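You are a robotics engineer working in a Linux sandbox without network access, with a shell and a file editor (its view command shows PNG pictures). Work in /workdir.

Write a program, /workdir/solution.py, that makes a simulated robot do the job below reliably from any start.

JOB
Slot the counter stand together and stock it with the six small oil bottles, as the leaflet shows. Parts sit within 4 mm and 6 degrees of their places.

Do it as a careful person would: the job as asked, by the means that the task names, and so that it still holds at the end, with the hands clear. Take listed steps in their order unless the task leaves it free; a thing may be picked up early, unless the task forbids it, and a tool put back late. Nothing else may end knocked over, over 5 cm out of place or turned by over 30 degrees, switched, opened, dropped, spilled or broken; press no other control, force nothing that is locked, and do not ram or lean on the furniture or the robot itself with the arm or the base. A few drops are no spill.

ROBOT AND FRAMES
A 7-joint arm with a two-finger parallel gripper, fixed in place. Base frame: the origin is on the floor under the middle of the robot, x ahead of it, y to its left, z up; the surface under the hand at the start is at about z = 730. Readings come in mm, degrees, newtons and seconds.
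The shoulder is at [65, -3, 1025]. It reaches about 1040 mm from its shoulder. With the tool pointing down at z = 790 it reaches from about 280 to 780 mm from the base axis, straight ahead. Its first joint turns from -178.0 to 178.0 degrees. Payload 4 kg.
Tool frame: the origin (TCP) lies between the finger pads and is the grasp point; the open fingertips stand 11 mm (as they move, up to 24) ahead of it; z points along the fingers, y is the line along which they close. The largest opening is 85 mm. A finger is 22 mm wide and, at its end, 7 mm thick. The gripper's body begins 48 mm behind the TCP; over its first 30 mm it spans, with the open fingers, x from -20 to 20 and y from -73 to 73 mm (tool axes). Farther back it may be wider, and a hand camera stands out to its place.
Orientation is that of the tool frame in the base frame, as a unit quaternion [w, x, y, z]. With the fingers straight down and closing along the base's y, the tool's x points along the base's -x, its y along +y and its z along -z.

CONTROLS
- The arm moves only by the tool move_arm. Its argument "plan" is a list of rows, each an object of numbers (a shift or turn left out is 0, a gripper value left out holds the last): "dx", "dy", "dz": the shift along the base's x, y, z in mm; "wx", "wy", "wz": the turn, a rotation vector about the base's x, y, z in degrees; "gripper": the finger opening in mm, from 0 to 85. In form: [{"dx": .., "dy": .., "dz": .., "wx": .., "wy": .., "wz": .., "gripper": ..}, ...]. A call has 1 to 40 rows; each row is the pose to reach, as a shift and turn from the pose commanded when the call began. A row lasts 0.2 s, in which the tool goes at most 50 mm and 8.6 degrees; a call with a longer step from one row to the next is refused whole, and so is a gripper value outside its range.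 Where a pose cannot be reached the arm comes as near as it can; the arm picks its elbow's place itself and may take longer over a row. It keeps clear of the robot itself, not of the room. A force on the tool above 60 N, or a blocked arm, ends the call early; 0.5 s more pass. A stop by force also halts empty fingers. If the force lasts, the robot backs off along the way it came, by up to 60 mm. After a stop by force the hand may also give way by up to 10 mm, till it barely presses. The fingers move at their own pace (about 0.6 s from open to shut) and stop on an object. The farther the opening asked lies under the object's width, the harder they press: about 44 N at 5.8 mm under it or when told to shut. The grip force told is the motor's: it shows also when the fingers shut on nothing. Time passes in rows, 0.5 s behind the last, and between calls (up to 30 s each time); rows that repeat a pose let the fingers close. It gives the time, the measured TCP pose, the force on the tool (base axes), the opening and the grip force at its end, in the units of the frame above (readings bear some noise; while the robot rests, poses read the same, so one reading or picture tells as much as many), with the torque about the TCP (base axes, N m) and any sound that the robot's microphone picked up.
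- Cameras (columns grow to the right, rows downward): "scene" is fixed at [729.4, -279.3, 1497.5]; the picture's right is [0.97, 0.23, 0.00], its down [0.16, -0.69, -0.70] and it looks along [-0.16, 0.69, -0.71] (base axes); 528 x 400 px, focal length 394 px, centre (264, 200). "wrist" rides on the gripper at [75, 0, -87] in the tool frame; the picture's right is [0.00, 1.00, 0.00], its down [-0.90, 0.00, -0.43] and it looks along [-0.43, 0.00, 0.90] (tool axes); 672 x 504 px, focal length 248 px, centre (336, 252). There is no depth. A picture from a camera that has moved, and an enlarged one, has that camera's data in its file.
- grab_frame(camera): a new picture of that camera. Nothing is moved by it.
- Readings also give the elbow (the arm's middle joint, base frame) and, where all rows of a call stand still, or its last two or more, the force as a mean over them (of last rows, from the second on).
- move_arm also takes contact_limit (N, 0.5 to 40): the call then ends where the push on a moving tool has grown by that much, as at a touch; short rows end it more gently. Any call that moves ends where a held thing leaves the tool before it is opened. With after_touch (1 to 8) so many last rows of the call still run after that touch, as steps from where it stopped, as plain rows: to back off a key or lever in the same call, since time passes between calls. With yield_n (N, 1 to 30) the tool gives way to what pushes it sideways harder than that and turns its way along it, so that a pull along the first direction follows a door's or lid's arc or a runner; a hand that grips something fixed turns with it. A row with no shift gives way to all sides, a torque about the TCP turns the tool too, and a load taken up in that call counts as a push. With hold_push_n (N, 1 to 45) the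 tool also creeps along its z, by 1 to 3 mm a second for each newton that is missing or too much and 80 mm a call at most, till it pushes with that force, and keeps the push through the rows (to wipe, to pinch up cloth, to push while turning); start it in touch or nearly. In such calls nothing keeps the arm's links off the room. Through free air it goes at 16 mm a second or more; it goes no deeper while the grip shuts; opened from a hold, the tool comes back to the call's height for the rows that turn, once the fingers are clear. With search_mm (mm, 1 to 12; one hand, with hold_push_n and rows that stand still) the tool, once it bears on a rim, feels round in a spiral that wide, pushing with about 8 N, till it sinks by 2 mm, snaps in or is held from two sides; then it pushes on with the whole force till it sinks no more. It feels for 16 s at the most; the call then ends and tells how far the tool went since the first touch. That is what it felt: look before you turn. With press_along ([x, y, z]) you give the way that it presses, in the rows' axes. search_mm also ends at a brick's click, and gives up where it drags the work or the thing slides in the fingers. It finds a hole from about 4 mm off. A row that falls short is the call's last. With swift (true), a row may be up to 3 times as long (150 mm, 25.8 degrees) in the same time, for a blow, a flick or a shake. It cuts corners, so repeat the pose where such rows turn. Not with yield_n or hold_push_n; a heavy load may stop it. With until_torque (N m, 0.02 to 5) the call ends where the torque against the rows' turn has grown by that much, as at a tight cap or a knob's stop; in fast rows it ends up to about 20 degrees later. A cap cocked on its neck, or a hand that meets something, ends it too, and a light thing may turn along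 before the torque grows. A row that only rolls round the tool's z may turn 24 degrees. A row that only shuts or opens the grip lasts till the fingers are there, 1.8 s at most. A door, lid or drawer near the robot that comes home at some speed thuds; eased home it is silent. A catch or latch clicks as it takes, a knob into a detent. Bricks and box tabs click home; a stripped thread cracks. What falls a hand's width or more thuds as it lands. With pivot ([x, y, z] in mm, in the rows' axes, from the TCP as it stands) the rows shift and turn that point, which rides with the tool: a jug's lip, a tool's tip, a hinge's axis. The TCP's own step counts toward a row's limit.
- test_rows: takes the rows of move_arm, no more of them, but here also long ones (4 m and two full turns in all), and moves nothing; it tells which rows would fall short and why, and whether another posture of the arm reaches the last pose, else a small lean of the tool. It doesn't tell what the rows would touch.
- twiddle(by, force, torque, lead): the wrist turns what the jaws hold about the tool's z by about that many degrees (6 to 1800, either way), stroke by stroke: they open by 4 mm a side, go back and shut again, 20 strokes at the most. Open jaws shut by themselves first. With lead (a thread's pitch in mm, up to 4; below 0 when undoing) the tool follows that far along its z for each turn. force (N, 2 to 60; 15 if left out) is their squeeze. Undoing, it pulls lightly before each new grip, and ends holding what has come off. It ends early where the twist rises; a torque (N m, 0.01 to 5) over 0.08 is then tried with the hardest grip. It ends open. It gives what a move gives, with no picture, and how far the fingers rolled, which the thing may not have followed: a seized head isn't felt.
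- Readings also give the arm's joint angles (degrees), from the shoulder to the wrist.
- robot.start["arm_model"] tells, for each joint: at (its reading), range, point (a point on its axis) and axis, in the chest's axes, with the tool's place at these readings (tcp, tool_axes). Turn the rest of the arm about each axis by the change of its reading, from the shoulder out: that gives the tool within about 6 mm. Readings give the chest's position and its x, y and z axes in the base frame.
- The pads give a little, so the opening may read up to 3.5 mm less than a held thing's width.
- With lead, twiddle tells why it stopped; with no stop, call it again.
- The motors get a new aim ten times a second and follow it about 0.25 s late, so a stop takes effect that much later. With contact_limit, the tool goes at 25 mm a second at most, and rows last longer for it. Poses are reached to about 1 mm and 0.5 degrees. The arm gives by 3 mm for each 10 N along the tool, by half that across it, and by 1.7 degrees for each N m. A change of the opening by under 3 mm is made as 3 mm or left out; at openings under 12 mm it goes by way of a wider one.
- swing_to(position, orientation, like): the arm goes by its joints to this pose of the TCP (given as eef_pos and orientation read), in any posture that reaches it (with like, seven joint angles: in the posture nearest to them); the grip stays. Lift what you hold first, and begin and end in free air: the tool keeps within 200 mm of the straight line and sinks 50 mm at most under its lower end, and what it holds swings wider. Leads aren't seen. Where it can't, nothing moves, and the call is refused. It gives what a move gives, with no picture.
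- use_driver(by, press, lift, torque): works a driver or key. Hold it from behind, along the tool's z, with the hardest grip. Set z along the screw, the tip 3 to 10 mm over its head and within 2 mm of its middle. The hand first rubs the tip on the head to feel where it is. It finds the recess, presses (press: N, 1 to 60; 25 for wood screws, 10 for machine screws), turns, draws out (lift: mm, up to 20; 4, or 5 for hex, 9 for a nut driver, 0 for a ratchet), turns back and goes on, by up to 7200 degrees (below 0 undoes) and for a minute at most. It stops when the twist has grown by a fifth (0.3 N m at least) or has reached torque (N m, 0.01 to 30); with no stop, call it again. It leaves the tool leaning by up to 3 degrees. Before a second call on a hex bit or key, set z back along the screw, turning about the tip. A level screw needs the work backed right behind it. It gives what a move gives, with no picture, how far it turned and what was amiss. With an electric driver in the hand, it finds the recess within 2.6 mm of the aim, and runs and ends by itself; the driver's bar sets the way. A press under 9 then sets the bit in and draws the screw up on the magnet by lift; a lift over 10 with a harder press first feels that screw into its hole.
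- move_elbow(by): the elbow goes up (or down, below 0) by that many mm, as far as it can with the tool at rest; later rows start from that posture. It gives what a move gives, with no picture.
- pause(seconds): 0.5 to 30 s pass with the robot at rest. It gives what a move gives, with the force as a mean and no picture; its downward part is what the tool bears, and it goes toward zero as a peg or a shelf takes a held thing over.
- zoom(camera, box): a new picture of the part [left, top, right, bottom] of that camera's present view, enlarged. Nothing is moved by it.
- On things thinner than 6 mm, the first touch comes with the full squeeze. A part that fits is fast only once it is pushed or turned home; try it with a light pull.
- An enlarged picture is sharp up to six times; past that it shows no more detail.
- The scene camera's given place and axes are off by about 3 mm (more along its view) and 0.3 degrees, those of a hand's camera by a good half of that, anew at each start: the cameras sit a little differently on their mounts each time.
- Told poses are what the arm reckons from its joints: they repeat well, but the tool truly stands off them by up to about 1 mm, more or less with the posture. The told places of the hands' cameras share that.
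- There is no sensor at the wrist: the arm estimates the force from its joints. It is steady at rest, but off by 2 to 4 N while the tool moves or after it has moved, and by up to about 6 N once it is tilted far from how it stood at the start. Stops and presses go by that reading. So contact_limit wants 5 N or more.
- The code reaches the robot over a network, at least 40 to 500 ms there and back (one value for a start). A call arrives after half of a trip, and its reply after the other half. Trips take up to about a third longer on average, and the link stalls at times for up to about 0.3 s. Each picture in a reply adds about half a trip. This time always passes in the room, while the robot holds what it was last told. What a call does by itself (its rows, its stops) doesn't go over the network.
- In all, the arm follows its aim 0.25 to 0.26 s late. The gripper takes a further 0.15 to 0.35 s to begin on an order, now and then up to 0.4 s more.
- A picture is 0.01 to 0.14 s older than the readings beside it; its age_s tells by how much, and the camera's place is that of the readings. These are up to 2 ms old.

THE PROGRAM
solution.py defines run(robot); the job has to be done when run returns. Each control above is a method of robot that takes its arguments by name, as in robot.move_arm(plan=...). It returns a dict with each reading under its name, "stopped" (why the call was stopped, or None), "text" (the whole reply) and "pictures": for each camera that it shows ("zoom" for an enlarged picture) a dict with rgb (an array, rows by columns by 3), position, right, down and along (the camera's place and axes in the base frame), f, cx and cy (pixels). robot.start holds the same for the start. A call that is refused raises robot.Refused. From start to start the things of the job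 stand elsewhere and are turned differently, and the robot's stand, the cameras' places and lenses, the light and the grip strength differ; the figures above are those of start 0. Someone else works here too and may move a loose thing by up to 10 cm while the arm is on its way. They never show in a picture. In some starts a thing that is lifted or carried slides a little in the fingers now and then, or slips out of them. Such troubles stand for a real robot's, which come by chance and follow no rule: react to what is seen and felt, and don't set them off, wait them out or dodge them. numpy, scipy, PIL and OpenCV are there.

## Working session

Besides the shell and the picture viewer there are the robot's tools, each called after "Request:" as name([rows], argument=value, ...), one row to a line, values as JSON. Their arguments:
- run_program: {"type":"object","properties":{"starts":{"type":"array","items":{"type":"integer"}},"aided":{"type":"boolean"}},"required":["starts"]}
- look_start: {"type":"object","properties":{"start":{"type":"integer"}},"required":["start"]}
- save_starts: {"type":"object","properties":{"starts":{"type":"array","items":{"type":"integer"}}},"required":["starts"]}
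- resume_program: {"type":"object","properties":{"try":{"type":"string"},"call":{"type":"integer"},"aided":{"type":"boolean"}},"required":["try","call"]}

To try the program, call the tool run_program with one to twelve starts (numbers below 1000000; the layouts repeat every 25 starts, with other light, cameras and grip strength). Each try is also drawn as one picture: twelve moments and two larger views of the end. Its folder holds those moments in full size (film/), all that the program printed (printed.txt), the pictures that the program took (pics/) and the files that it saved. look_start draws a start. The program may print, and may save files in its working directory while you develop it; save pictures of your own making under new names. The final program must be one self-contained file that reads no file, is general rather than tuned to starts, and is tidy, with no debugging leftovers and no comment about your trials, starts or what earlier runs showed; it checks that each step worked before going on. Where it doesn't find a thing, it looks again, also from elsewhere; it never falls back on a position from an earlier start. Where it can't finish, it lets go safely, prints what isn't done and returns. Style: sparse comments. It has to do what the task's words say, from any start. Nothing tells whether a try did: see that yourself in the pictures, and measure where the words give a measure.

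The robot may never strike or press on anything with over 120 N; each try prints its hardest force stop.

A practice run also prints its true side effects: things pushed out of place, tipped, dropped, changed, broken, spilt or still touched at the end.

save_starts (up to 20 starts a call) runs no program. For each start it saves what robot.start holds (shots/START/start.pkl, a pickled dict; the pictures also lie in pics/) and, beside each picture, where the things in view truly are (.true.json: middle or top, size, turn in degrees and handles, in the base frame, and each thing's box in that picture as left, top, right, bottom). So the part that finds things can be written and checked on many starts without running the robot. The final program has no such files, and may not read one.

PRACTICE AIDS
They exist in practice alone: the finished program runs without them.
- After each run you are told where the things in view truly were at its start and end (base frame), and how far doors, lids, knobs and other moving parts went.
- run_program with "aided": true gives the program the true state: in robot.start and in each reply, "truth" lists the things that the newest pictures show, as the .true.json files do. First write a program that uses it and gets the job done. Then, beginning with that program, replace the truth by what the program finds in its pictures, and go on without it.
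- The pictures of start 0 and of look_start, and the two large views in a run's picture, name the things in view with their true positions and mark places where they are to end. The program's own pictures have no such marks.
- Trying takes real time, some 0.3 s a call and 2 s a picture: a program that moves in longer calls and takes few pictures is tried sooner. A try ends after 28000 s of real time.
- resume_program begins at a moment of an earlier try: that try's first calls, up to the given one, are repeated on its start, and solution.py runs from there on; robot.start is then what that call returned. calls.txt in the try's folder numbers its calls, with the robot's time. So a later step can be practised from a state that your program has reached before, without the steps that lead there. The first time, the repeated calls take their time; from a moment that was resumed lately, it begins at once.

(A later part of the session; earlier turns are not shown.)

```bash
cd /workdir; cat dev/c_vision.py
```

```text
# ---------------------------------------------------------------- pictures

def tints(rgb):
    """Log ratios of red to green and green to blue, and log brightness."""
    v = np.log(rgb + 8.)
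    return np.stack([v[..., 0] - v[..., 1], v[..., 1] - v[..., 2], v.mean(-1)], -1)


def table_tint(rgb):
    t = tints(np.asarray(rgb, np.float32)[::4, ::4]).reshape(-1, 3)
    wood = (t[:, 0] > -.05) & (t[:, 0] < .3) & (t[:, 1] > .13) & (t[:, 1] < .6) & (t[:, 2] > 4.3)
    return np.median(t[wood] if wood.sum() > 200 else t, axis=0)


def likeness(rgb, colour, wood):
    """How well pixels match a colour (0 to 1), judged against the table's wood."""
    def ramp(v, zero, one):
        return np.clip((v - zero) / (one - zero), 0, 1)
    rg, gb, light = np.moveaxis(tints(rgb) - wood.astype(np.float32), -1, 0)
    name = COLOURS[colour]
    if name == 'red':
        return ramp(rg, .18, .32) * ramp(gb, .12, .0)
    if name == 'blue':
        return ramp(gb, -.24, -.34) * ramp(rg, -.04, -.12)
    if name == 'green':
        return ramp(rg, -.1, -.2) * ramp(gb, -.2, -.08)
    if name == 'yellow':
        return ramp(gb, .1, .28) * ramp(rg, -.08, 0) * ramp(rg, .35, .25)
    if name == 'white':
        return ramp(gb, -.08, -.14) * ramp(light, -.6, -.3) * ramp(rg, .03, -.03) * ramp(rg, -.24, -.16)
    if name == 'black':
        return ramp(light, -.35, -.6) * ramp(rg, .05, -.01) * ramp(rg, -.24, -.16) * ramp(gb, .02, -.08)
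    return ramp(light, -.1, -.3) * ramp(gb, .06, -.01) * ramp(rg, -.09, -.03) * ramp(rg, .3, .2)


class View:
    """One picture with the pose of its camera (x right, y down, z along)."""

    def __init__(self, picture, wood):
        u, _, vt = np.linalg.svd(np.array([picture[k] for k in ('right', 'down', 'along')], float).T)
        self.told = np.eye(4)
        self.told[:3, :3], self.told[:3, 3] = u @ vt, picture['position']
        self.pose = self.told
        self.f, self.centre = picture['f'], np.array([picture['cx'], picture['cy']]) - .5
        self.rgb = np.asarray(picture['rgb'], np.float32)
        self.wood = wood
        self.hand = []

    def project(self, points, pose=None):
        pose = self.pose if pose is None else pose
        q = (np.asarray(points, float) - pose[:3, 3]) @ pose[:3, :3]
        return q[..., :2] / np.maximum(q[..., 2:], 1.) * self.f + self.centre

    def shows(self, pixels, margin=0):
        h, w = self.rgb.shape[:2]
        return np.all((pixels >= margin) & (pixels <= (w - 1 - margin, h - 1 - margin)), axis=-1)

    def free_sight(self, things, colour):
        """How far each pixel sees past known things; not at all where one of this colour shows."""
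        patches = []
        for thing in things:
            for box in thing.shape.boxes:
                points = apply(thing.pose, corners(box))
                near = norm(points - self.pose[:3, 3], axis=1).min() * (thing.shape.colour != colour)
                patches.append((near, self.project(points).clip(-9999, 9999).round().astype(np.int32)))
        depth = np.full(self.rgb.shape[:2], 9999, np.float32)
        for near, outline in sorted(patches, key=lambda patch: -patch[0]):
            cv2.fillConvexPoly(depth, cv2.convexHull(outline), float(near))
        return cv2.erode(depth, np.ones((3, 3), np.uint8))


def hidden(points, eye, pose, boxes, grow):
    """Which points the boxes of a body at `pose` hide from the eye."""
    T = inv(pose)
    p = apply(T, points)[:, None]
    d = apply(T, eye) - p
    d[np.abs(d) < 1e-9] = 1e-9
    a, b = (boxes[:, 0::2] - grow - p) / d, (boxes[:, 1::2] + grow - p) / d
    enter, leave = np.minimum(a, b).max(2), np.maximum(a, b).min(2)
    return ((enter < leave) & (leave > 0) & (enter < 1)).any(1)


def limbs(shape, eye):
    """The edges along which the round stretches of a shape meet the eye."""
    out = []
    for radius, low, high in shape.rounds:
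        if norm(eye[:2]) > 1.3 * radius:
            for way in (1, -1):
                a = np.arctan2(eye[1], eye[0]) + way * np.arccos(radius / norm(eye[:2]))
                n = np.array([np.cos(a), np.sin(a), 0.])
                ahead = .3 * way * np.array([n[1], -n[0], 0.])
                out += edge(n * radius + (0, 0, low), n * radius + (0, 0, high), n + ahead, n - ahead, 2.)
    return out


class Edges:
    """The edges of a shape that a view should show, with the peaks of contrast found across each."""

    def __init__(self, view, shape, pose, reach, others=()):
        self.view = view
        eye = apply(inv(pose), view.pose[:3, 3])
        points, tangents, n1, n2, colours = shape.points, shape.tangents, shape.n1, shape.n2, shape.colours
        extra = limbs(shape, eye)
        if extra:
            points, tangents, n1, n2 = (np.vstack([a, b]) for a, b in zip((points, tangents, n1, n2), zip(*extra)))
            colours = np.full(len(points), shape.colour)
        distance = norm(eye - points, axis=1)
        f1, f2 = ((n * (eye - points)).sum(1) / distance for n in (n1, n2))
        world = apply(pose, points)
        pixels = view.project(world)
        keep = (np.maximum(f1, f2) > .03) & view.shows(pixels, 4)
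        keep[keep] = ~hidden(points[keep], eye, np.eye(4), shape.boxes, -1.3)
        for thing in [*view.hand, *others]:
            keep[keep] = ~hidden(world[keep], view.pose[:3, 3], thing.pose, thing.shape.boxes, .3)
        self.points, self.pixels, self.scale = points[keep], pixels[keep], view.f / distance[keep]
        self.count = len(self.points)
        if not self.count:
            return
        along = view.project(apply(pose, self.points + tangents[keep] * .1)) - self.pixels
        along /= norm(along, axis=1)[:, None] + 1e-9
        self.normals = along[:, ::-1] * (1, -1)
        front = np.where((f1 > f2)[:, None], n2, n1) + .01 * (n1 + n2)
        outward = view.project(apply(pose, self.points + front[keep] * .1)) - self.pixels
        self.normals *= np.where((outward * self.normals).sum(1) < 0, -1, 1)[:, None]
        self.outline = np.minimum(f1, f2)[keep] < 0
        half = int(min(200, reach * self.scale.max() + 8))
        lines = self.pixels[:, None] + np.arange(-half, half + 1)[:, None] * self.normals[:, None]
        rgb = 0
        for t in (-2, -1, 0, 1, 2):
            at = (lines + t * along[:, None]).astype(np.float32)
            rgb += cv2.remap(view.rgb, at[..., 0], at[..., 1], cv2.INTER_LINEAR, borderMode=cv2.BORDER_REPLICATE) / 5
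        slope = norm(ndimage.gaussian_filter1d(rgb, 1.1, axis=1, order=1), axis=2) * view.shows(lines)
        own = np.zeros_like(slope)
        for colour in np.unique(colours[keep]):
            rows = colours[keep] == colour
            own[rows] = likeness(rgb[rows], colour, view.wood)
        within, beyond = np.maximum(np.roll(own, 2, axis=1), np.roll(own, 4, axis=1)), np.roll(own, -3, axis=1)
        within = np.where(self.outline[:, None], within * (1 - .4 * beyond), np.maximum(within, beyond))
        before, after = np.roll(slope, 1, axis=1), np.roll(slope, -1, axis=1)
        merit = slope ** 2 / (slope ** 2 + (1 + .025 * rgb.mean(2)) ** 2) * (.25 + .75 * within)
        merit *= (slope > before) & (slope >= after)
        merit[:, [0, 1, 2, 3, -3, -2, -1]] = 0
        place = np.arange(-half, half + 1) + .5 * (before - after) / np.minimum(before - 2 * slope + after, -1e-6)
        best = np.argsort(-merit, axis=1)[:, :8]
        self.peaks, self.merit = (np.take_along_axis(a, best, 1) for a in (place.clip(-half, half), merit))

    def offsets(self, pose, camera=None):
        """How far each sample moves across its edge, in pixels."""
        return ((self.view.project(apply(pose, self.points), camera) - self.pixels) * self.normals).sum(1)

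    def match(self, pose, gate):
        """The likeliest contrast peak within `gate` mm of each sample: its offset and merit."""
        away = self.peaks - self.offsets(pose)[:, None]
        fitting = self.merit * np.clip(1 - (away / np.maximum(gate * self.scale, 1.8)[:, None]) ** 2, 0, 1)
        best = np.arange(self.count), fitting.argmax(1)
        return self.peaks[best], self.merit[best] * (fitting[best] > 0)


def settle(J, peaks, merit, widths, x, prior):
    """Draw each row of x toward where samples that move by J @ x lie on contrast peaks; gives them best first."""
    rows = np.arange(len(J))
    for width in widths:
        away = peaks - (x @ J.T)[..., None]
        fitting = merit / (1 + (away / width[:, None]) ** 2) ** 2
        k = fitting.argmax(2)
        weight = np.take_along_axis(fitting, k[..., None], 2)[..., 0]
        score = weight.mean(1) - .01 * ((x + prior) ** 2).sum(1)
        weight = weight / width ** 2
        normal = np.einsum('mr,ri,rj->mij', weight, J, J, optimize=True) + 3 * np.eye(len(prior))
        x = np.linalg.solve(normal, ((weight * peaks[rows, k]) @ J - 3 * prior)[..., None])[..., 0]
        order = np.argsort(-score)[:max(20, len(x) * 2 // 3)]
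        x, score = x[order], score[order]
    return x, score


def fit(views, shape, pose, spread, others=(), pivot=None, rivals=3):
    """Shift and turn a shape by up to `spread`, in its own axes or a pivot's, till its edges lie on those seen.

    Gives the pose and the share of the outline that the pictures bear out.
    """
    spread = np.array(spread, float)
    free = np.flatnonzero(spread)
    centre = frame(*shape.middle) if pivot is None else pivot
    travel = spread * np.r_[1, 1, 1, np.radians(np.abs(shape.radii @ centre[:3, :3] ** 2))]

    def moved(x):
        v = np.zeros(6)
        v[free] = x * spread[free]
        return pose @ centre @ twist(v) @ inv(centre)

    def measure(x, reach):
        sets = [e for e in (Edges(view, shape, moved(x), reach, others) for view in views) if e.count]
        if sum(e.count for e in sets) < 20:
            return None
        steps = [moved(x + .01 * d) for d in np.eye(len(free))]
        J = np.vstack([np.stack([e.offsets(T) for T in steps], 1) / .01 for e in sets])
        return J, *(np.concatenate([getattr(e, name) for e in sets]) for name in ('peaks', 'merit', 'scale', 'outline'))

    def refine(x):
        for widths in ((1., .7, .5), (.4, .3, .3, .3)):
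            found = measure(x, 2.5)
            if not found:
                return -1., x, 0.
            J, peaks, merit, scale, outline = found
            (step,), (score,) = settle(J, peaks, merit, [np.hypot(.7, w * scale) for w in widths], 0 * x[None], x)
            x = x + step
        close = np.abs(peaks - (J @ step)[:, None]) < np.hypot(.9, .45 * scale)[:, None]
        return score, x, float((close & (merit > .35)).any(1)[outline].sum() / max(outline.sum(), 20))

    zero = np.zeros(len(free))
    found = measure(zero, norm(travel))
    if not found:
        return pose, 0.
    J, peaks, merit, scale, _ = (a[::1 + len(a) // 300] for a in found)
    starts = np.vstack([zero, np.random.default_rng(0).uniform(-1, 1, (80 * rivals, len(free)))])
    widths = [np.hypot(1., w * scale) for w in np.geomspace(max(1., travel.max() / 4), .5, 8)]
    distinct = []
    for x in settle(J, peaks, merit, widths, starts, zero)[0]:
        if len(distinct) < rivals and all(np.abs((x - other) * travel[free]).max() > 1 for other in distinct):
            distinct.append(x)
    _, x, support = max(map(refine, distinct), key=lambda result: result[0])
    return moved(x), support


class Search:
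    """Finds a shape by its colour in a set of views, given the things that are known."""

    def __init__(self, views, shape, others):
        self.views, self.shape, self.others = views, shape, others
        self.like = [np.pad(cv2.GaussianBlur(likeness(v.rgb, shape.colour, v.wood), (0, 0), .8), 1) for v in views]
        self.free = [np.pad(v.free_sight([*v.hand, *others], shape.colour), 1) for v in views]

    def seen(self, points):
        """For each point, the sum of its likeness over the views that show it, and their number."""
        total, looks = np.zeros(points.shape[:-1]), np.zeros(points.shape[:-1])
        for view, like, free in zip(self.views, self.like, self.free):
            k = (view.project(points) + 1.5).astype(int)
            k = k[..., 1].clip(0, like.shape[0] - 1), k[..., 0].clip(0, like.shape[1] - 1)
            shown = norm(points - view.pose[:3, 3], axis=-1) < free[k]
            total += like[k] * shown
            looks += shown
        return total, looks

    def score(self, inside, outside):
        (on, on_looks), (off, off_looks) = self.seen(inside), self.seen(outside)
        return (on / (on_looks + .15)).mean(-1) - (off.sum(-1) + .3) / (off_looks.sum(-1) + 1)

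    def guesses(self, rest, around, radius, count):
        """Poses, best first, at which the colours suit the shape if it lies as `rest` does."""
        shape = self.shape
        inside, outside = apply(rest, shape.inside), apply(rest, shape.outside)
        anchor = inside[0] * (1, 1, 0)
        steps = np.arange(-radius, radius + 1, 6. if shape is FOOT else 3.)
        spots = np.array(np.meshgrid(around[0] + steps, around[1] + steps, [0.])).reshape(3, -1).T
        total, looks = self.seen(spots + (0, 0, inside[0, 2]))
        spots = spots[total > .45 * np.maximum(looks, 1)]
        upright = rest[2, 2] > .9
        turn = 1 if shape.rounds and upright else 180 if upright and shape is not PANEL else 360
        scored = []
        for yaw in np.arange(0, turn, 3.):
            R = frame(yaw=yaw)
            total, looks = self.seen(spots[:, None] + apply(R, inside[[len(inside) // 2, -1]] - anchor))
            at = spots[total.sum(1) >= .3 * looks.sum(1)]
            score = self.score(*(at[:, None] + apply(R, points - anchor) for points in (inside, outside)))
            scored.append(np.c_[score, at - apply(R, anchor), np.full(len(at), yaw)])
        scored = np.vstack(scored)
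        scored = scored[scored[:, 0] > .15]
        out = []
        while len(scored) and len(out) < count:
            _, x, y, _, yaw = scored[scored[:, 0].argmax()]
            out.append(frame(x, y, 0, yaw) @ rest)
            apart = np.abs((scored[:, 4] - yaw + turn / 2) % turn - turn / 2)
            scored = scored[(norm(scored[:, 1:3] - (x, y), axis=1) > 18) | (apart > 12)]
        return out

    def weigh(self, guess, spread):
        """The fitted pose near a guess, with a merit of up to 2 for its colours and edges."""
        pose, support = fit(self.views, self.shape, guess, spread, self.others, rivals=2)
        return support + self.score(apply(pose, self.shape.inside), apply(pose, self.shape.outside)), pose



class Hull:
    """The share of views in which each cell of a space over the table has the colour of a shape."""

    def __init__(self, search, around, radius, step):
        self.shape, self.step = search.shape, step
        self.low = np.array([around[0] - radius, around[1] - radius, TABLE + 2 - step])
        cells = np.indices([int(length / step) for length in (2 * radius, 2 * radius, 260)])
        total, looks = search.seen(self.low + step * np.moveaxis(cells, 0, -1))
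        self.share = total / (looks + .3)
        self.share[..., 0] = -1

    def score(self, turn, middle):
        """How well the shape fills the hull, for rotation matrices and places of its middle."""
        def at(points):
            p = (points - self.shape.middle) @ turn.swapaxes(-1, -2) + middle[..., None, :]
            return ndimage.map_coordinates(self.share, np.moveaxis(p - self.low, -1, 0) / self.step,
                                           order=1, mode='nearest')
        return at(self.shape.on).mean(-1) - at(self.shape.off).clip(0).mean(-1)

    def climb(self, spot, n=500):
        """The best of many random poses around a spot, each improved by random steps."""
        rng = np.random.default_rng(0)
        rolls = np.where(rng.random(n) < .6, rng.choice((-90, 90), n), rng.uniform(-180, 180, n))
        turn = Rotation.from_euler('ZYX', np.c_[rng.uniform(-180, 180, n), rng.normal(0, 12, n), rolls], degrees=True)
        middle = spot + turn.apply(self.shape.middle - self.shape.on.mean(0)) + rng.normal(0, (10, 10, 5), (n, 3))
        turn = turn.as_matrix()
        score = self.score(turn, middle)
        for k, size in enumerate(np.geomspace(14, 1.5, 90)):
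            steps = rng.normal(0, size, (n, 6)) * (rng.random((n, 6)) < .5)
            new_turn = turn @ Rotation.from_rotvec(steps[:, 3:] / self.shape.radii).as_matrix()
            new_middle = middle + np.einsum('nij,nj->ni', turn, steps[:, :3])
            new_score = self.score(new_turn, new_middle)
            better = new_score > score
            turn[better], middle[better], score[better] = new_turn[better], new_middle[better], new_score[better]
            if k % 15 == 14:
                best = np.repeat(np.argsort(-score), 2)[:n]
                turn, middle, score = turn[best], middle[best], score[best]
        pose = frame(*middle[0])
        pose[:3, :3] = turn[0]
        return score[0], Thing(self.shape, pose @ frame(*-self.shape.middle))

    def guesses(self, count):
        """Places, best first, where the shape may lie in any pose."""
        blobs, n = ndimage.label(self.share > .55, np.ones((3, 3, 3)))
        sizes = np.bincount(blobs.ravel())[1:] * self.step ** 3
        labels = [k + 1 for k in np.argsort(-sizes)[:10] if sizes[k] > 1500]
        spots = [self.low + self.step * np.array(c) for c in ndimage.center_of_mass(blobs > 0, blobs, labels)]
        out = []
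        for score, thing in sorted(map(self.climb, spots), key=lambda result: -result[0]):
            log('    hull', self.shape.name, round(score, 2), thing.middle(), off(self, self.shape, thing.pose))  #dbg
            if score > .25 and not any(map(thing.overlaps, out)):
                out.append(thing)
        return out[:count]
```

```bash
cd /workdir; cat dev/d_arm.py; cat dev/z_dbg.py
```

```text
# ---------------------------------------------------------------- arm

SHOULDER = np.array([60., 0., 1025.])
UPPER_ARM, FOREARM, HAND, STRETCH = 421., 314., 309.5, 724.
MOUNT = frame(75, 0, -87, pitch=-25.5) @ frame(yaw=90)
TABLE, RACKED, OVERHEAD = 730., 742., 965.
GIVE = .65


class Trouble(Exception):
    pass


class Slipped(Trouble):
    pass


def bearing(T):
    return np.degrees(np.arctan2(T[1, 3] - SHOULDER[1], T[0, 3] - SHOULDER[0]))


def station(radius, angle, z, turn=0., lean=0.):
    """A tool pose by its distance and bearing from the shoulder."""
    x, y, _ = SHOULDER + apply(frame(yaw=angle), (radius, 0, 0))
    return tool_at(x, y, z, angle + turn, lean)


def heading(tool):
    return np.degrees(np.arctan2(tool[0, 1], -tool[1, 1]))


def posture(tool):
    """The joint angles at a tool pose, with the elbow up; the sixth is below 0 where the wrist bends upward."""
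    wrist = apply(tool, (0, 0, -HAND)) - SHOULDER
    d = norm(wrist)
    upper, lower = (np.degrees(np.arccos(np.clip((a * a + d * d - b * b) / (2 * a * d), -1, 1)))
                    for a, b in ((UPPER_ARM, FOREARM), (FOREARM, UPPER_ARM)))
    first, sink = np.degrees(np.arctan2(wrist[1], wrist[0])), np.degrees(np.arccos(wrist[2] / d))
    hand = inv(frame(yaw=first, pitch=sink + lower)) @ tool
    fifth, sixth = np.degrees(np.arctan2(hand[1, 2], hand[0, 2])), np.degrees(np.arccos(np.clip(hand[2, 2], -1, 1)))
    if abs(fifth) > 115:
        fifth, sixth = wrap(fifth + 180), -sixth
    seventh = wrap(180 - yaw_of(inv(frame(yaw=fifth, pitch=sixth)) @ hand))
    return np.array([first, sink - upper, 0, upper + lower, -fifth, sixth, seventh])


def slack(tool):
    """About how many mm the arm has to spare at a tool pose; below 0 where it cannot take it."""
    d, joints = norm(apply(tool, (0, 0, -HAND)) - SHOULDER), np.abs(posture(tool))
    return min(STRETCH - d, d - 262, 4 * (113 - joints[5]), 4 * (155 - joints[6]))


def awkward(tool):
    """Whether straight moves to this pose may wind the wrist up to its stops."""
    joints = posture(tool)
    return joints[5] < -5 or joints[5] > 20 and abs(joints[6]) > 168


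def within_reach(tool):
    """The pose, drawn toward the robot as far as the arm's length asks."""
    wrist = apply(tool, (0, 0, -HAND)) - SHOULDER
    over = 1 - np.sqrt(max((STRETCH + 2) ** 2 - wrist[2] ** 2, 0)) / norm(wrist[:2])
    return shifted(tool, *(-max(over, 0) * wrist[:2]))


def roll(tool):
    return wrap(heading(tool) - bearing(tool))


def path(start, goal, step, turn=7.):
    """Poses from one tool pose to another, turning the way that the last joint has room for."""
    swing = roll(goal) - roll(start) + wrap(bearing(goal) - bearing(start))
    tilt = untwist(inv(start) @ frame(yaw=-swing) @ goal)[3:]
    shift = goal[:3, 3] - start[:3, 3]
    n = int(max(norm(shift) / step, (abs(swing) + norm(tilt)) / turn)) + 1
    poses = []
    for t in np.linspace(0, 1, n + 1)[1:]:
        T = frame(yaw=t * swing) @ start @ twist(np.r_[0, 0, 0, t * tilt])
        T[:3, 3] = start[:3, 3] + t * shift
        poses.append(T)
    return poses


class Arm:
    """Moves the tool. Its pose is kept in step with the told pose of the wrist camera."""

    def __init__(self, robot):
        self.robot, self.offset = robot, np.zeros(3)
        self.note(robot.start)
        self.aim = self.pose

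    def note(self, reply):
        w, x, y, z = reply['orientation']
        self.pose = frame(*(reply['eef_pos'] + self.offset))
        self.pose[:3, :3] = Rotation.from_quat([x, y, z, w]).as_matrix()
        self.width, self.joints = reply['gripper_width'], reply['joint angles']
        self.force, self.resting = np.array(reply['force']), False
        self.reply = reply  #dbg
        return reply.get('stopped')

    def rest(self):
        if not self.resting:
            self.note(self.robot.pause(seconds=.5))
            self.resting = True

    def adopt(self, pose):
        change = pose[:3, 3] - self.pose[:3, 3]
        self.offset, self.aim, self.pose = self.offset + change, shifted(self.aim, *change), pose

    def follow(self, poses, **options):
        """Run through the poses; tells why the arm stopped early, if it did."""
        while poses:
            rows = [np.r_[T[:3, 3] - self.aim[:3, 3], untwist(T @ inv(self.aim))[3:]] for T in poses[:40]]
            rows = list(itertools.takewhile(lambda row: norm(row[3:]) < 150, rows))
            plan = [dict(zip(('dx', 'dy', 'dz', 'wx', 'wy', 'wz'), map(float, row))) for row in rows]
            stopped = self.note(self.robot.move_arm(plan=plan, **options))
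            self.aim, poses = poses[len(rows) - 1], poses[len(rows):]
            miss = untwist(inv(self.aim) @ self.pose)
            log('      miss', self.pose[:3, 3] - self.aim[:3, 3], untwist(self.pose @ inv(self.aim))[3:], 'F', self.force, self.reply['torque'], 'j', self.joints, stopped or '')  #dbg
            if stopped:
                self.aim = self.pose
                if 'left the tool' in stopped:
                    raise Slipped('a part slipped out of the fingers')
                return stopped
            if norm(miss[:3]) > 9 or norm(miss[3:]) > 4:
                return 'it fell short'
            if not options:
                self.aim = self.aim @ twist(.15 * miss)

    def run(self, poses):
        stopped = self.follow([within_reach(T) for T in poses])
        if stopped:
            raise Trouble(f'the arm was stopped: {stopped}')

    def go(self, goal, step=30.):
        self.run(path(self.aim, goal, step))

    def feel(self, goal, step, limit=8.):
        """Move till the goal or a touch; tells whether there was a touch."""
        return bool(self.follow(path(self.aim, goal, step, step), contact_limit=limit))

    def swing(self, goal, like):
        """Go by the joints, into the posture that is nearest to `like`."""
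        x, y, z, w = Rotation.from_matrix(goal[:3, :3]).as_quat().tolist()
        stopped = self.note(self.robot.swing_to(position=(goal[:3, 3] - self.offset).tolist(),
                                                orientation=[w, x, y, z], like=like.tolist()))
        self.aim = self.pose
        log('swing', self.joints, like.round(), untwist(inv(goal) @ self.pose), stopped or '')  #dbg
        if stopped:
            raise Trouble(f'the arm was stopped: {stopped}')

    def fingers(self, opening):
        stopped = self.note(self.robot.move_arm(plan=[{'gripper': float(opening)}]))
        log('      fingers', opening, self.width, stopped or '')  #dbg


import pickle, time
np.set_printoptions(precision=2, suppress=True, linewidth=200)
_LOG, _VIEWS, _MARKS, _TRUTH, _CALLS = [], [], [], [[]], []
_NAMES = {'stand foot': FOOT, 'side panel': PANEL, 'cross brace': BRACE, 'yellow price rail': YELLOW_RAIL,
          'green price rail': GREEN_RAIL, 'sign board': SIGN, 'bottle shelf': SHELF,
          'small palm oil bottle': YELLOW_BOTTLE, 'small coconut oil bottle': GREEN_BOTTLE}


def log(*a):
    _LOG.append(f'[{len(_VIEWS)}|{len(_CALLS)}] ' + ' '.join(str(x) for x in a))


def keep(job, view):
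    _VIEWS.append((view, job.arm.reply.get('time'), job.held and job.held.name, job.grip, job.base, job.arm.width))


def mark(view, shape, pose, others=()):
    i = [k for k, v in enumerate(_VIEWS) if v[0] is view][0]
    e = Edges(view, shape, pose, 1, others)
    _MARKS.append((i, shape.name, pose, e.pixels))


def truth(job, shape):
    return [(t['centre'], t['yaw'], t['tilt']) for t in _TRUTH[-1] if _NAMES.get(t['name']) is shape]


def off(job, shape, pose):
    d = [(np.array(c) - apply(pose, shape.middle), tilt) for c, yaw, tilt in truth(job, shape)]
    if not d:
        return ''
    e, tilt = min(d, key=lambda d: norm(d[0]))
    return f'err {(e @ pose[:3, :3]).round(1)} tilt {tilt}'


class Spy:
    def __init__(self, robot):
        self.robot, self.start, self.Refused = robot, robot.start, robot.Refused

    def __getattr__(self, name):
        def call(**k):
            r = getattr(self.robot, name)(**k)
            _CALLS.append(name)
            if name in ('zoom', 'grab_frame'):
                _TRUTH.append(r.get('truth') or [])
            if 'sound' in r.get('text', '') or 'heard' in r.get('text', ''):
                log('   SOUND', [l for l in r['text'].splitlines() if 'sound' in l or 'heard' in l])
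            return r
        return call


def dump(job):
    open('log.txt', 'w').write('\n'.join(_LOG) + '\n')
    V = [dict(rgb=cv2.imencode('.png', v.rgb.astype(np.uint8))[1], told=v.told, pose=v.pose, f=v.f, centre=v.centre, wood=v.wood, width=w,
              time=t, held=h, grip=g, base=b) for v, t, h, g, b, w in _VIEWS]
    pickle.dump((V, _MARKS), open('views.pkl', 'wb'))
    pickle.dump(_TRUTH[1:], open('truth.pkl', 'wb'))
    print([l[:90] for l in _LOG if 'TROUBLE' in l][:6], len(job.done), 'done')
    print('views', len(V), 'time', job.arm.reply.get('time'), 'cpu', round(time.process_time()))


def tell(job):
    job.robot.pause(seconds=2)
    r = job.robot.grab_frame(camera='scene')
    for t in r.get('truth') or []:
        if t['name'] in _NAMES and t['tilt'] > 3:
            log('   LIES', t['name'], t['centre'], t['yaw'], t['tilt'])
            print('lies', t['name'], t['centre'], t['tilt'])


def built_truth(job):
    out = []
    for t in _TRUTH[-1]:
        p = apply(inv(job.base), t['centre'])
        if t['name'] in _NAMES and t['name'] != 'stand foot' and 'bottle' not in t['name'][-6:] and abs(p[0]) < 125 and abs(p[1]) < 95:
            out.append(f"{t['name'][:2]}({p[0]:.0f},{t['centre'][2]:.0f})t{t['tilt']}")
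    return ' '.join(out)
```

```bash
cd /workdir; cat dev/e_job.py
```

```text
# ---------------------------------------------------------------- the plan

class Seat:
    """A part's place in the stand (x along the shelves, y to the back), and the heights where it enters a gap."""

    def __init__(self, shape, x, y, z, entries, yaw=0., dodge=0.):
        self.shape, self.entries, self.depth, self.dodge = shape, entries, max(entries), dodge
        self.pose = frame(x, y, FOOT_HEIGHT - TAB + z, yaw)
        self.hover = shifted(self.pose, y=-dodge, z=self.depth + 14)

    def way_down(self, z, radius):
        """Offsets along a narrow helix, which is slow at the entries, so that no edge sticks on a rim."""
        offsets = []
        while z > 0:
            z = max(0., z - (.2 if any(-5.5 < z - entry < 2 for entry in self.entries) else 1.))
            angle, r = len(offsets) * np.pi / 4, radius * min(1., z / 2)
            offsets.append((r * np.cos(angle), r * np.sin(angle), z))
        return offsets


FORK = (26, 14, 12)
STEPS = [*(Seat(PANEL, x, 0, 0, (TAB,), yaw=90) for x in (-SPAN, SPAN)),
         Seat(BRACE, 0, 39, 29, (45, 27, 18)),
         Seat(SHELF, 0, -39, 26, (38, 6), dodge=8), Seat(SHELF, 0, 39, 68, (38, 6), dodge=8),
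         Seat(GREEN_RAIL, 0, 0, 86, FORK), Seat(YELLOW_RAIL, 0, -78, 44, FORK),
         *(Seat(GREEN_BOTTLE, x, 39, 74, (6,)) for x in POCKETS),
         *(Seat(YELLOW_BOTTLE, x, -39, 32, (6,)) for x in POCKETS),
         Seat(SIGN, 0, 78, 181, FORK)]
KIT = ((PANEL, RACKED), *((board, RACKED) for board in BOARDS),
       (SHELF, TABLE), (GREEN_BOTTLE, TABLE), (YELLOW_BOTTLE, TABLE))


def hold(x, tips, lean, width):
    """The tool over x, leaning toward +x, with the lowest corner of its fingers at the height `tips`."""
    a = np.radians(lean)
    return tool_at(x, 0, tips + fingertip(width) * np.cos(a) + 11 * abs(np.sin(a)), 0, lean)


def grips(shape):
    """Ways to hold a part, best first: how little each is liked, and the tool's pose in the part's frame."""
    width = shape.thickness
    if shape is PANEL:
        ways = [(abs(lean - 26) / 8, hold(2, 55, lean, width)) for lean in (26, 34)]
    elif shape is SHELF:
        ways = [(abs(lean - 6) / 6, hold(0, 2, lean, width)) for lean in (-6, 0, 6)]
    elif shape.rounds:
        ways = [(abs(lean - 15) / 10, hold(-16 * np.sin(np.radians(lean)), 100, lean, width))
                for lean in (5, 15, 25, 33, 40, 46)]
    else:
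        ways = [(abs(lean - 16) / 8 + (25 - cover) / 6, hold(-.25 * lean, max(6, shape.high[2] - cover), lean, width))
                for lean in (16, 24) for cover in (25, 18, 13)]
    return sorted(ways, key=lambda way: way[0])


def turns(shape):
    """Turns about the upright that leave a part looking the same."""
    return [frame(yaw=yaw) for yaw in range(0, 360, 15 if shape.rounds else 360 if shape is PANEL else 180)]


def settings(seat, grip, base, margin=0.):
    """The turns of a seat at which the arm reaches it with this grip, best first."""
    out = []
    for turn in turns(seat.shape):
        tools = [base @ pose @ turn @ grip for pose in (seat.pose, seat.hover)]
        spare = min(map(slack, tools))
        if spare > margin:
            askew = abs(wrap(heading(tools[0]) - yaw_of(base) - 90)) / 60 if seat.shape.rounds else 0
            out.append((max(0, 15 - spare) / 15 + askew, turn))
    return sorted(out, key=lambda option: option[0])


def workable(base, margin):
    """Whether the arm reaches every seat of a stand at this pose."""
    return all(settings(seat, grips(seat.shape)[0][1], base, margin) for seat in STEPS if not seat.shape.rounds)


def room(tool, width, things, rises=(0, 12, 30, 60, 100)):
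    """The least gap, up to 12 mm, that the hand leaves to things as it comes down to a pose."""
    near = [t for t in things if norm(t.middle()[:2] - tool[:2, 3]) < 330]
    return min((gap(body(round(width)), within_reach(shifted(tool, z=rise)), t.shape, t.pose, 12.)
                for t in near for rise in rises), default=12.)


def headroom(points, things, floor, margin=16.):
    """How far points have to rise to pass over a height and these things."""
    rise = floor - points[:, 2].min()
    for thing in things:
        flat = frame(*thing.pose[:2, 3], 0, yaw_of(thing.pose))
        p = apply(inv(flat), points)
        for box in thing.shape.boxes:
            c = apply(inv(flat) @ thing.pose, corners(box))
            over = np.all((p[:, :2] > c[:, :2].min(0) - margin) & (p[:, :2] < c[:, :2].max(0) + margin), axis=1)
            if over.any():
                rise = max(rise, c[:, 2].max() + margin - p[over, 2].min())
    return rise


# ---------------------------------------------------------------- the job

class Job:
    def __init__(self, robot):
        self.robot, self.arm = robot, Arm(robot)
        self.wide = robot.start['pictures']['wrist']
        self.wood = table_tint(self.wide['rgb'])
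        self.lens = np.eye(4)
        self.base, self.loose, self.racks = None, [], []
        self.done = {}
        self.held = self.grip = self.origin = None

    # ---- what is where

    def built(self, but=None):
        return [Thing(seat.shape, self.base @ pose) for seat, pose in self.done.items() if seat is not but]

    def surroundings(self, but=None):
        stand = [] if self.base is None else [Thing(FOOT, self.base)] + self.built(but)
        return [thing for thing in self.loose + self.racks if thing is not but] + stand

    def screens(self, but=None):
        """What may hide a part from the camera."""
        return [t for t in self.surroundings(but) if t.shape not in (FOOT, RACK)]

    def target(self, seat):
        """A seat's pose in the stand, following the parts that bear it as they really stand."""
        x, y, z = seat.pose[:3, 3]
        if seat.shape.rounds:
            bearers = [(s, (x, y, z)) for s in self.done if s.shape is SHELF and s.pose[1, 3] == y]
        else:
            bearers = [(s, (s.pose[0, 3], y, z + 15)) for s in self.done if s.shape is PANEL]
        if seat.shape is PANEL or not bearers:
            return seat.pose
        moves = np.array([apply(self.done[s] @ inv(s.pose), p) - p for s, p in bearers])
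        log('  bearers', *moves)  #dbg
        skew = np.degrees((moves[-1, 1] - moves[0, 1]) / (2 * SPAN))
        return shifted(seat.pose, *moves.mean(0)[:2]) @ frame(yaw=skew)

    # ---- looking

    def picture(self, around=None):
        """A wrist picture, enlarged around some points if these are given."""
        self.arm.rest()
        if around is None:
            picture = self.robot.grab_frame(camera='wrist')['pictures']['wrist']
        else:
            size = np.array(self.wide['rgb'].shape[1::-1])
            q = apply(inv(self.arm.pose @ MOUNT @ self.lens), around)
            pixels = q[:, :2] / np.maximum(q[:, 2:], 1) * self.wide['f'] + (self.wide['cx'], self.wide['cy'])
            low, high = (pixels.min(0) - 14).clip(0, size), (pixels.max(0) + 14).clip(0, size)
            span = np.ceil(np.clip(((high - low) / size).max(), .25, 1) * 168) / 168 * size
            corner = np.round((low + high - span) / 2).clip(0, size - span)
            box = [int(round(v)) for v in (*corner, *(corner + span))]
            picture = self.robot.zoom(camera='wrist', box=box)['pictures']['zoom']
        view = View(picture, self.wood)
        self.arm.adopt(view.told @ inv(MOUNT))
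        view.pose = view.told @ self.lens
        view.hand = [Thing(body(round(self.arm.width), False), self.arm.pose)]
        keep(self, view)  #dbg
        return view

    def tour(self, stations, around=None):
        views = []
        for pose in stations:
            self.travel(within_reach(pose))
            views.append(self.picture(around))
        return views

    def detect(self, views, shape, z, around, count=1, least=1.):
        """Find up to `count` of a part that stands at height z, where nothing else is known to be."""
        earlier = [t.pose for t in self.loose if t.shape is shape]
        self.loose = [t for t in self.loose if t.shape is not shape]
        search = Search(views, shape, self.screens())
        guesses = earlier + search.guesses(frame(z=z), around, 600, count + 5)
        weighed = [search.weigh(guess, (10, 10, 0, 0, 0, 0 if shape.rounds else 4)) for guess in guesses]
        taken, found = [t for t in self.surroundings() if t.shape is not RACK], []
        for merit, pose in sorted(weighed, key=lambda w: -w[0]):
            thing = Thing(shape, pose)
            if not any(map(thing.overlaps, found)):  #dbg
                log('  found' if len(found) < count and merit > least else '    weak', shape.name, round(merit, 2), pose[:2, 3], round(yaw_of(pose)), off(self, shape, pose), any(map(thing.overlaps, taken)) * 'overlaps') if merit > .7 else 0  #dbg
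            if len(found) < count and merit > least and not any(map(thing.overlaps, taken + found)):
                found.append(thing)
        return found

    def calibrate(self):
        """Find how the camera really sits on the hand, from views of the foot."""
        radius, angle = min(norm(self.base[:2, 3] - SHOULDER[:2]), 620), bearing(self.base)
        views = self.tour([station(radius + lean, angle, 1005, turn, lean)
                           for turn, lean in ((135, 0), (45, 0), (0, 25), (-45, 0), (-135, 0))],
                          Thing(FOOT, self.base).points())
        screens = self.screens()
        start, x = fit(views, FOOT, self.base, (10, 10, 0, 0, 0, 3), screens)[0], np.zeros(9)

        def foot(x):
            return start @ frame(x[6], x[7], 0, x[8])

        def misses(x):
            return np.concatenate([(e.offsets(foot(x), e.view.told @ twist(x[:6])) - offset) * merit
                                   for e, offset, merit in found] + [x[:6] * (.3, .3, .3, 3, 3, 3)])

        for gate in (6, 4, 2, 1, .8):
            sets = [Edges(view, FOOT, foot(x), gate, screens) for view in views]
            found = [(e, *e.match(foot(x), gate)) for e in sets if e.count]
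            x = least_squares(misses, x, loss='soft_l1', f_scale=.5).x
            for view in views:
                view.pose = view.told @ twist(x[:6])
        support = fit(views, FOOT, foot(x), (1, 1, 0, 0, 0, .3), screens)[1]
        log('lens', x, support)  #dbg
        if support > .55:
            self.lens, self.base = twist(x[:6]), foot(x)
        return support > .55

    def find_foot(self):
        scene = self.robot.start['pictures']['scene']
        eye, along = np.array(scene['position']), np.array(scene['along'])
        angle = bearing(frame(*(eye + along * (TABLE - eye[2]) / along[2])))
        for shift in (0, -40, 40, 0):
            self.base = None
            views = self.tour([station(560, angle + shift + a, 1090, lean=15) for a in (20, -20)])
            self.wood = table_tint(np.vstack([view.rgb for view in views]))
            for foot in self.detect(views, FOOT, TABLE, station(560, angle + shift, 0)[:2, 3], least=.8):
                self.base = foot.pose
                if self.calibrate():
                    if abs(wrap(yaw_of(self.base) + 90 - bearing(self.base))) > 90:
                        self.base = self.base @ frame(yaw=180)
                    return
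        raise Trouble('the foot was not found')

    def take_stock(self):
        """Find the stand again, and all the parts that are not yet in it."""
        angle, views = bearing(self.base), []
        for least, fan in ((1.2, [(560, -34, 15), (700, -20, 32), (560, 0, 15), (700, 20, 32), (560, 34, 15)]),
                           (1., [(620, 50, 25), (420, 22, 10), (420, -22, 10), (620, -50, 25)])):
            views += self.tour([station(r, angle + a, 1090, lean=lean) for r, a, lean in fan])
            if not self.sight_foot(views, 8):
                self.find_stand(views)
            wanted = [s.shape for s in STEPS if s not in self.done]
            for shape, z in KIT:
                if shape in wanted:
                    found = self.detect(views, shape, z, self.base[:2, 3], wanted.count(shape), least)
                    self.loose += found
            if len(self.loose) == len(wanted):
                break
        log('stock', len(wanted) - len(self.loose), 'missing')  #dbg
        for board in (t for t in self.loose if t.shape in BOARDS):
            under = Thing(RACK, shifted(board.pose, z=TABLE - RACKED))
            if all(np.any(np.abs(inv(rack.pose) @ under.pose)[[0, 1, 1], [3, 3, 0]] > (8, 55, .1)) for rack in self.racks):
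                self.racks = [rack for rack in self.racks if norm(rack.pose[:2, 3] - under.pose[:2, 3]) > 170] + [under]

    def find_stand(self, views):
        """Search for a stand that has been moved."""
        before = self.base
        for self.base in Search(views, FOOT, []).guesses(frame(z=TABLE), before[:2, 3], 200, 6):
            if abs(wrap(yaw_of(self.base) - yaw_of(before))) > 90:
                self.base = self.base @ frame(yaw=180)
            if self.sight_foot(views, 12):
                return
        self.base = before
        raise Trouble('the stand was not found again')

    def close_up(self, thing):
        """Enlarged pictures of a part that is between the fingers."""
        shape, camera = thing.shape, self.arm.pose @ MOUNT
        points = apply(thing.pose, shape.points)
        seen = apply(inv(camera), points)
        rows = seen[:, 1] / seen[:, 2]
        shown = ~hidden(points, camera[:3, 3], thing.pose, shape.boxes, -1.3) & (seen[:, 2] > 0) & (rows > -1) & (rows < .3)
        middle = (rows[shown].min() + rows[shown].max()) / 2
        halves = [shown] if shape.rounds else [shown & (rows < middle), shown & (rows >= middle)]
        return [self.picture(points[half]) for half in halves]

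    def sight(self, thing, views, spread):
        """Correct a loose part's pose from pictures; tells whether they show it."""
        shape = thing.shape
        pose, support = fit(views, shape, thing.pose, (spread, spread, 0, 0, 0, 0 if shape.rounds else spread / 2.5),
                            self.screens(thing))
        log('  sight', untwist(inv(thing.pose) @ pose), round(support, 2), off(self, shape, pose))  #dbg
        for v in views: mark(v, shape, pose, self.screens(thing))  #dbg
        if support > .6:
            thing.pose = pose
        return support > .6

    def sight_foot(self, views, spread):
        base, support = fit(views, FOOT, self.base, (spread, spread, 0, 0, 0, spread / 3), self.screens())
        log('  foot', untwist(inv(self.base) @ base), round(support, 2))  #dbg
        if support > .5:
            self.base = base
        return support > .5

    def sight_stand(self):
        """Correct the stand's pose from a look past the held part."""
        whole = Shape.joined([(FOOT, np.eye(4))] + [(s.shape, T) for s, T in self.done.items() if not s.shape.rounds])
        screens = [Thing(self.held, self.arm.pose @ self.grip)] + [t for t in self.screens() if t.shape.rounds]
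        view = self.picture()
        base, support = fit([view], whole, self.base, (5, 5, 0, 0, 0, 1.5), screens)
< truncated lines 296-306 >
...         options = [self.base @ tool_at(x, -back, z, 90, lean)
                       for back, z, lean in ((160, 290, 38), (110, 310, 28), (50, 340, 18), (20, 340, 8))]
            stations.append(max(options, key=lambda tool: min(slack(tool), 10)))
        views = self.tour(stations, np.vstack([t.points() for t in [Thing(FOOT, self.base)] + self.built()]))
        if not self.sight_foot(views, 6) and not self.sight_foot(views, 20):
            raise Trouble('the stand is not where it was')
        empty = []
        for seat in self.done:
            shape = seat.shape
            spread = ((1, 1.5, 5, 6, 1.5, .5) if shape is PANEL else (2, 1.5, 6, 2, 2, .5) if shape is SHELF else
                      (2, 2, 6, 3, 3, 0) if shape.rounds else (3, 1, 6, 1.5, 2, .3))
            pose, support = fit(views, shape, self.base @ self.target(seat), spread, self.screens(seat), (0, 0, 6))
            log('  sits', shape.name, untwist(inv(self.base @ seat.pose) @ pose), round(support, 2), off(self, shape, self.base @ seat.pose))  #dbg
            mark(views[0], shape, pose, self.screens(seat))  #dbg
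            if support > .4:
                self.done[seat] = inv(self.base) @ pose
            else:
                empty.append(seat)
        return empty

    def sight_held(self):
        """See where the part sits in the fingers: it may have slid down and tipped."""
        shape, arm = self.held, self.arm
        views = self.close_up(Thing(shape, arm.pose @ self.grip))
        part, pivot = arm.pose @ self.grip, apply(inv(self.grip), (0, 0, 12))
        log('  in hand wide', untwist(inv(part @ frame(*pivot)) @ fit(views, shape, part, (8, 1.5, 8, 1, 6, 0 if shape.rounds else 1), pivot=pivot)[0] @ frame(*pivot)), off(self, shape, part))  #dbg
        spread = ((0, 1.5, 9, 0, 0, 1) if shape in BOARDS else (.3, 1.5, 9, 1, 3, 0) if shape.rounds else
                  (2, 1.5, 9, 1, 6, 1))
        pose, support = fit(views, shape, part, spread, pivot=pivot)
        log('  in hand', untwist(inv(part @ frame(*pivot)) @ pose @ frame(*pivot)), round(support, 2))  #dbg
        for v in views: mark(v, shape, pose)  #dbg
        if support < .5:
            raise Trouble(f'the {shape.name} is not seen in the fingers')
        self.grip = inv(arm.pose) @ pose

    # ---- moving

    def travel(self, goal):
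        """Up, across and down: with an empty hand above everything, with a part no higher than need be."""
        arm, points = self.arm, body(round(self.arm.width)).wire
        line = [arm.aim] + path(arm.aim, goal, 25)
        if self.held:
            points = np.vstack([points, apply(self.grip, self.held.wire)])
        things, floor = self.surroundings(), TABLE + 32 if self.held else OVERHEAD
        rises = [headroom(apply(T, points), things, floor) for T in line]
        rises = ndimage.maximum_filter1d(rises, 3)
        z = np.array([T[2, 3] for T in line]) + rises
        z = np.minimum(np.maximum.accumulate(z), np.maximum.accumulate(z[::-1])[::-1])
        z[0], z[-1] = max(z[0], arm.aim[2, 3]), max(z[-1], goal[2, 3])
        k = np.arange(len(z))
        z = (z - 25. * np.abs(k - k[:, None])).max(1)
        line = [shifted(T, z=height - T[2, 3]) for T, height in zip(line, z)]
        arm.run(path(arm.aim, line[0], 25) + line[1:] + path(line[-1], goal, 25))

    def straighten(self):
        """Rise, and take the posture with the elbow up."""
        arm = self.arm
        arm.go(shifted(arm.aim, z=max(0., 1090 - arm.aim[2, 3])))
        arm.fingers(30)
        arm.swing(station(480, bearing(arm.aim), 1090))

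    def choose_turn(self, seat, grip):
        best = None
        for cost, turn in settings(seat, grip, self.base):
            if best and cost > best[0]:
                break
            free = room(self.base @ seat.pose @ turn @ grip, seat.shape.opening, self.surroundings())
            if free > 1.5 and (not best or cost + (12 - free) / 5 < best[0]):
                best = cost + (12 - free) / 5, turn
        return best

    def choose_grip(self, thing, seat):
        """The grip that suits both the part where it is and its seat; the part's frame is turned to match."""
        options = []
        for (cost, grip), turn in itertools.product(grips(thing.shape), turns(thing.shape)):
            tool = thing.pose @ turn @ grip
            spare = min(slack(tool), slack(shifted(tool, z=25)))
            if spare > 0:
                cost += max(0, 20 - spare) / 10 + abs(roll(tool)) / 120
                options.append((cost, grip, thing.pose @ turn))
        best = None
        for cost, grip, pose in sorted(options, key=lambda option: option[0]):
            if best and cost > best[0]:
                break
            free = room(pose @ grip, thing.shape.opening, self.surroundings(thing))
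            turn = free > 1.5 and self.choose_turn(seat, grip)
            if turn and (not best or cost + (12 - free) / 5 + turn[0] < best[0]):
                best = cost + (12 - free) / 5 + turn[0], grip, pose
        if not best:
            raise Trouble(f'no way to hold the {thing.shape.name}')
        thing.pose = best[2]
        return best[1]

    def draw_near(self):
        """Pull the foot toward the robot by its far edge, if the back of the stand would be out of reach."""
        arm = self.arm
        for _ in range(3):
            if workable(self.base, 3):
                return
            options = []
            for (side, half), drift in itertools.product(((90, 95), (270, 95), (0, 125), (180, 125)), (0, -.2, .2)):
                rim = self.base @ frame(yaw=side) @ frame(half)
                for length in range(10, 200, 8):
                    pull = rim[:3, :3] @ (-length, drift * length, 0)
                    if workable(shifted(self.base, *pull), 8):
                        free = min(gap(FOOT, shifted(self.base, *(pull * t)), thing.shape, thing.pose, 10.)
                                   for thing in self.loose + self.racks for t in (.3, .6, 1))
                        options.append((length + 20 * abs(drift) + 5 * (10 - free) + 999 * (free < 2), rim, pull))
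                        break
            if not options:
                raise Trouble('the stand is out of reach')
            cost, rim, pull = min(options, key=lambda option: option[0])
            log('pull', cost, pull)  #dbg
            tool = max((rim @ tool_at(24, 0, 21, 0, lean) for lean in (20, 28, 36, 44)), key=lambda T: min(slack(T), 15))
            arm.fingers(85)
            self.travel(shifted(tool, z=50))
            if self.sight_foot([self.picture()], 6) and not arm.feel(tool, 5):
                arm.feel(shifted(tool, *(pull - 14 * rim[:3, 0])), 5, 25)
                arm.go(shifted(arm.aim, *(10 * rim[:3, 0])), 5)
                self.base = shifted(self.base, *pull)
            self.inspect()

    def pick(self, thing, grip):
        shape, arm = thing.shape, self.arm
        log('pick', shape.name, grip[:3, 3], 'lean', round(np.degrees(np.arccos(-grip[2, 2]))))  #dbg
        arm.fingers(shape.opening)
        self.travel(within_reach(shifted(thing.pose @ grip, z=shape.approach)))
        if not self.sight(thing, [self.picture(thing.points())], 8):
            raise Trouble(f'the {shape.name} is not where it was')
        arm.go(shifted(thing.pose @ grip, z=shape.approach - 6))
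        if arm.feel(thing.pose @ grip, 4, 6) or not self.sight(thing, self.close_up(thing), 3):
            raise Trouble(f'the {shape.name} did not come between the fingers')
        if norm(untwist(inv(thing.pose @ grip) @ arm.pose)) > 1.5:
            arm.go(thing.pose @ grip, 2)
        arm.fingers(0)
        log('  width', arm.width, arm.force, arm.reply['grasp_force'])  #dbg
        if not -3.8 < arm.width - shape.thickness < 2:
            arm.fingers(shape.opening)
            raise Trouble(f'the {shape.name} was not gripped')
        self.loose.remove(thing)
        self.held, self.grip, self.origin = shape, inv(arm.pose) @ thing.pose, thing.pose
        arm.go(shifted(arm.aim, z=24), 6)

    def release(self):
        arm, shape = self.arm, self.held
        arm.fingers(shape.opening)
        self.held = None
        arm.go(shifted(arm.aim, z=36), 9)

    def insert(self, seat):
        """Ease the held part into its seat; tells how far above its place it stays."""
        arm, shape = self.arm, self.held
        turn = self.choose_turn(seat, inv(self.grip))[1]
        target = self.target(seat)

        def tool(x=0., y=0., z=0.):
            return self.base @ shifted(target, x, y, z) @ turn @ inv(self.grip)

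        def offset():
            return (inv(self.base) @ arm.pose @ self.grip)[:3, 3] - target[:3, 3]

        def ease(z, radius):
            poses = [tool(*step) for step in seat.way_down(z, radius)]
            for k in range(0, len(poses), 20):
                stopped = arm.follow(poses[k:k + 20], contact_limit=8)
                log('    eased', radius, offset(), 'lag', round(arm.pose[2, 3] - arm.aim[2, 3], 1), arm.force, bool(stopped))  #dbg
                if stopped or arm.pose[2, 3] > arm.aim[2, 3] + 3.5:
                    return

        self.travel(tool(y=-seat.dodge, z=seat.depth + 12))
        self.sight_held()
        self.sight_stand()
        for radius in (1.4, 2., 1.4, 2.6, 1.4, 3.2):
            top = min(offset()[2], seat.depth) + 3
            arm.feel(tool(z=top), 3)
            ease(top, radius)
            if offset()[2] < 4:
                arm.feel(tool(z=-10), 1.5, 6 if shape.rounds else 10)
                log('  pushed', untwist(inv(self.base @ target @ turn) @ arm.pose @ self.grip), arm.force, arm.reply['torque'])  #dbg
            if offset()[2] < 2:
                break
            arm.follow([shifted(arm.pose, z=.5)])
            log('  CAUGHT', shape.name, offset())  #dbg
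            self.sight_held()
            if offset()[2] < 2:
                break
        height = offset()[2]
        if height < -3.5 or height > 2.5 and not (shape in BOARDS and height < seat.depth - 4):
            raise Trouble(f'the {shape.name} does not go in')
        self.done[seat] = shifted(target, *offset())
        return height

    def press(self, seat):
        """Press a board home with the fingertips, over one notch after the other."""
        arm, target = self.arm, self.target(seat)
        arm.fingers(0)
        heights = []
        for x in (-75, 75, -75, 75, -75):
            spot = self.base @ shifted(target, x, 0, seat.shape.high[2])
            options = []
            for side, lean in itertools.product(range(0, 360, 30), (0, 10, 20, 30)):
                a = np.radians(lean)
                tool = spot @ frame(yaw=side) @ hold(11 * np.cos(a) * (lean > 0) - fingertip(0) * np.sin(a), 0, lean, 0)
                if min(slack(tool), slack(shifted(tool, z=30))) > 5:
                    options.append((lean / 10 + abs(roll(tool)) / 90, tool))
            tools = (tool for _, tool in sorted(options, key=lambda option: option[0]))
            tool = next((tool for tool in tools if room(tool, 0, self.surroundings(seat)) > 4), None)
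            if tool is None:
                raise Trouble(f'no way to press on the {seat.shape.name}')
            self.travel(shifted(tool, z=seat.depth))
            arm.feel(shifted(tool, z=-25), 3, 30)
            heights.append(arm.pose[2, 3] - tool[2, 3])
            log('  pressed', x, heights[-1], arm.pose[:3, 3] - tool[:3, 3])  #dbg
            arm.go(shifted(arm.aim, z=15), 8)
            if len(heights) > 1 and max(heights[-2:]) < 2:
                return

    def plumb(self, seat):
        """Take a leaning panel by the top of its tall post and bring it upright."""
        arm = self.arm
        top = (self.done[seat] @ frame(78, 0, 195) - seat.pose @ frame(78, 0, 195))[0, 3]
        tools = [self.base @ seat.pose @ hold(78 - 16 * np.sin(np.radians(lean)), 184, lean, 9) for lean in (20, 30, 40, 50)]
        tool = max(tools, key=lambda tool: min(slack(tool), 15))
        leaning = shifted(tool, *(top * self.base[:3, 0]))
        arm.fingers(30)
        self.travel(shifted(leaning, z=35))
        if not arm.feel(leaning, 5, 6):
            arm.fingers(0)
            arm.feel(tool, 1.5, 8)
            log('  plumbed', top, (inv(tool) @ arm.pose)[:3, 3], arm.force)  #dbg
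            arm.fingers(30)
        arm.go(shifted(arm.aim, z=35), 9)

    def check(self, seat):
        """See that a part sits in its place, and that the panels stand upright."""
        def lean(panel):
            return abs(np.degrees(self.done[panel][0, 2]))

        for _ in range(4):
            if seat in self.inspect():
                del self.done[seat]
                raise Trouble(f'the {seat.shape.name} is not seen in its place')
            worst = max((s for s in self.done if s.shape is PANEL), key=lean)
            log('  lean', round(lean(worst), 1), built_truth(self))  #dbg
            if lean(worst) < 1 or seat.shape is not BRACE:
                return
            self.plumb(worst)

    def put_back(self):
        """Set the held part down where it came from."""
        arm, tool = self.arm, self.origin @ inv(self.grip)
        arm.go(shifted(arm.aim, z=30), 5)
        self.travel(shifted(tool, z=20))
        arm.feel(shifted(tool, z=-10), 2.5, 6)
        self.release()

    def fit_next(self, seat):
        things = [t for t in self.loose if t.shape is seat.shape]
        if not things:
            raise Trouble(f'the {seat.shape.name} was not found')
        thing = min(things, key=lambda t: norm(t.pose[:3, 3] - (self.base @ seat.pose)[:3, 3]))
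        self.straighten()
        self.pick(thing, self.choose_grip(thing, seat))
        height = self.insert(seat)
        self.release()
        if height > 2 and seat.shape in BOARDS:
            self.press(seat)
        self.check(seat)

    def work(self):
        self.straighten()
        self.find_foot()
        self.take_stock()
        for seat in STEPS:
            for tries_left in (3, 2, 1, 0):
                try:
                    self.draw_near()
                    self.fit_next(seat)
                    break
                except Trouble as trouble:
                    log('TROUBLE', trouble, self.held and (self.held.name, (self.arm.pose @ self.grip)[:3, 3]))  #dbg
                    if isinstance(trouble, Slipped):
                        self.held = None
                        self.arm.fingers(60)
                        tell(self)  #dbg
                    if self.held:
                        self.put_back()
                    if not tries_left:
                        raise
                    self.straighten()
                    self.take_stock()
                    if seat in self.done:
                        break
        self.inspect((-90, 0, 90))


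def run(robot):
    robot = Spy(robot)  #dbg
    job = Job(robot)
    try:
        job.work()
    except (Trouble, robot.Refused) as trouble:
        print('Not done:', trouble)
    finally:  #dbg
        dump(job)  #dbg
```

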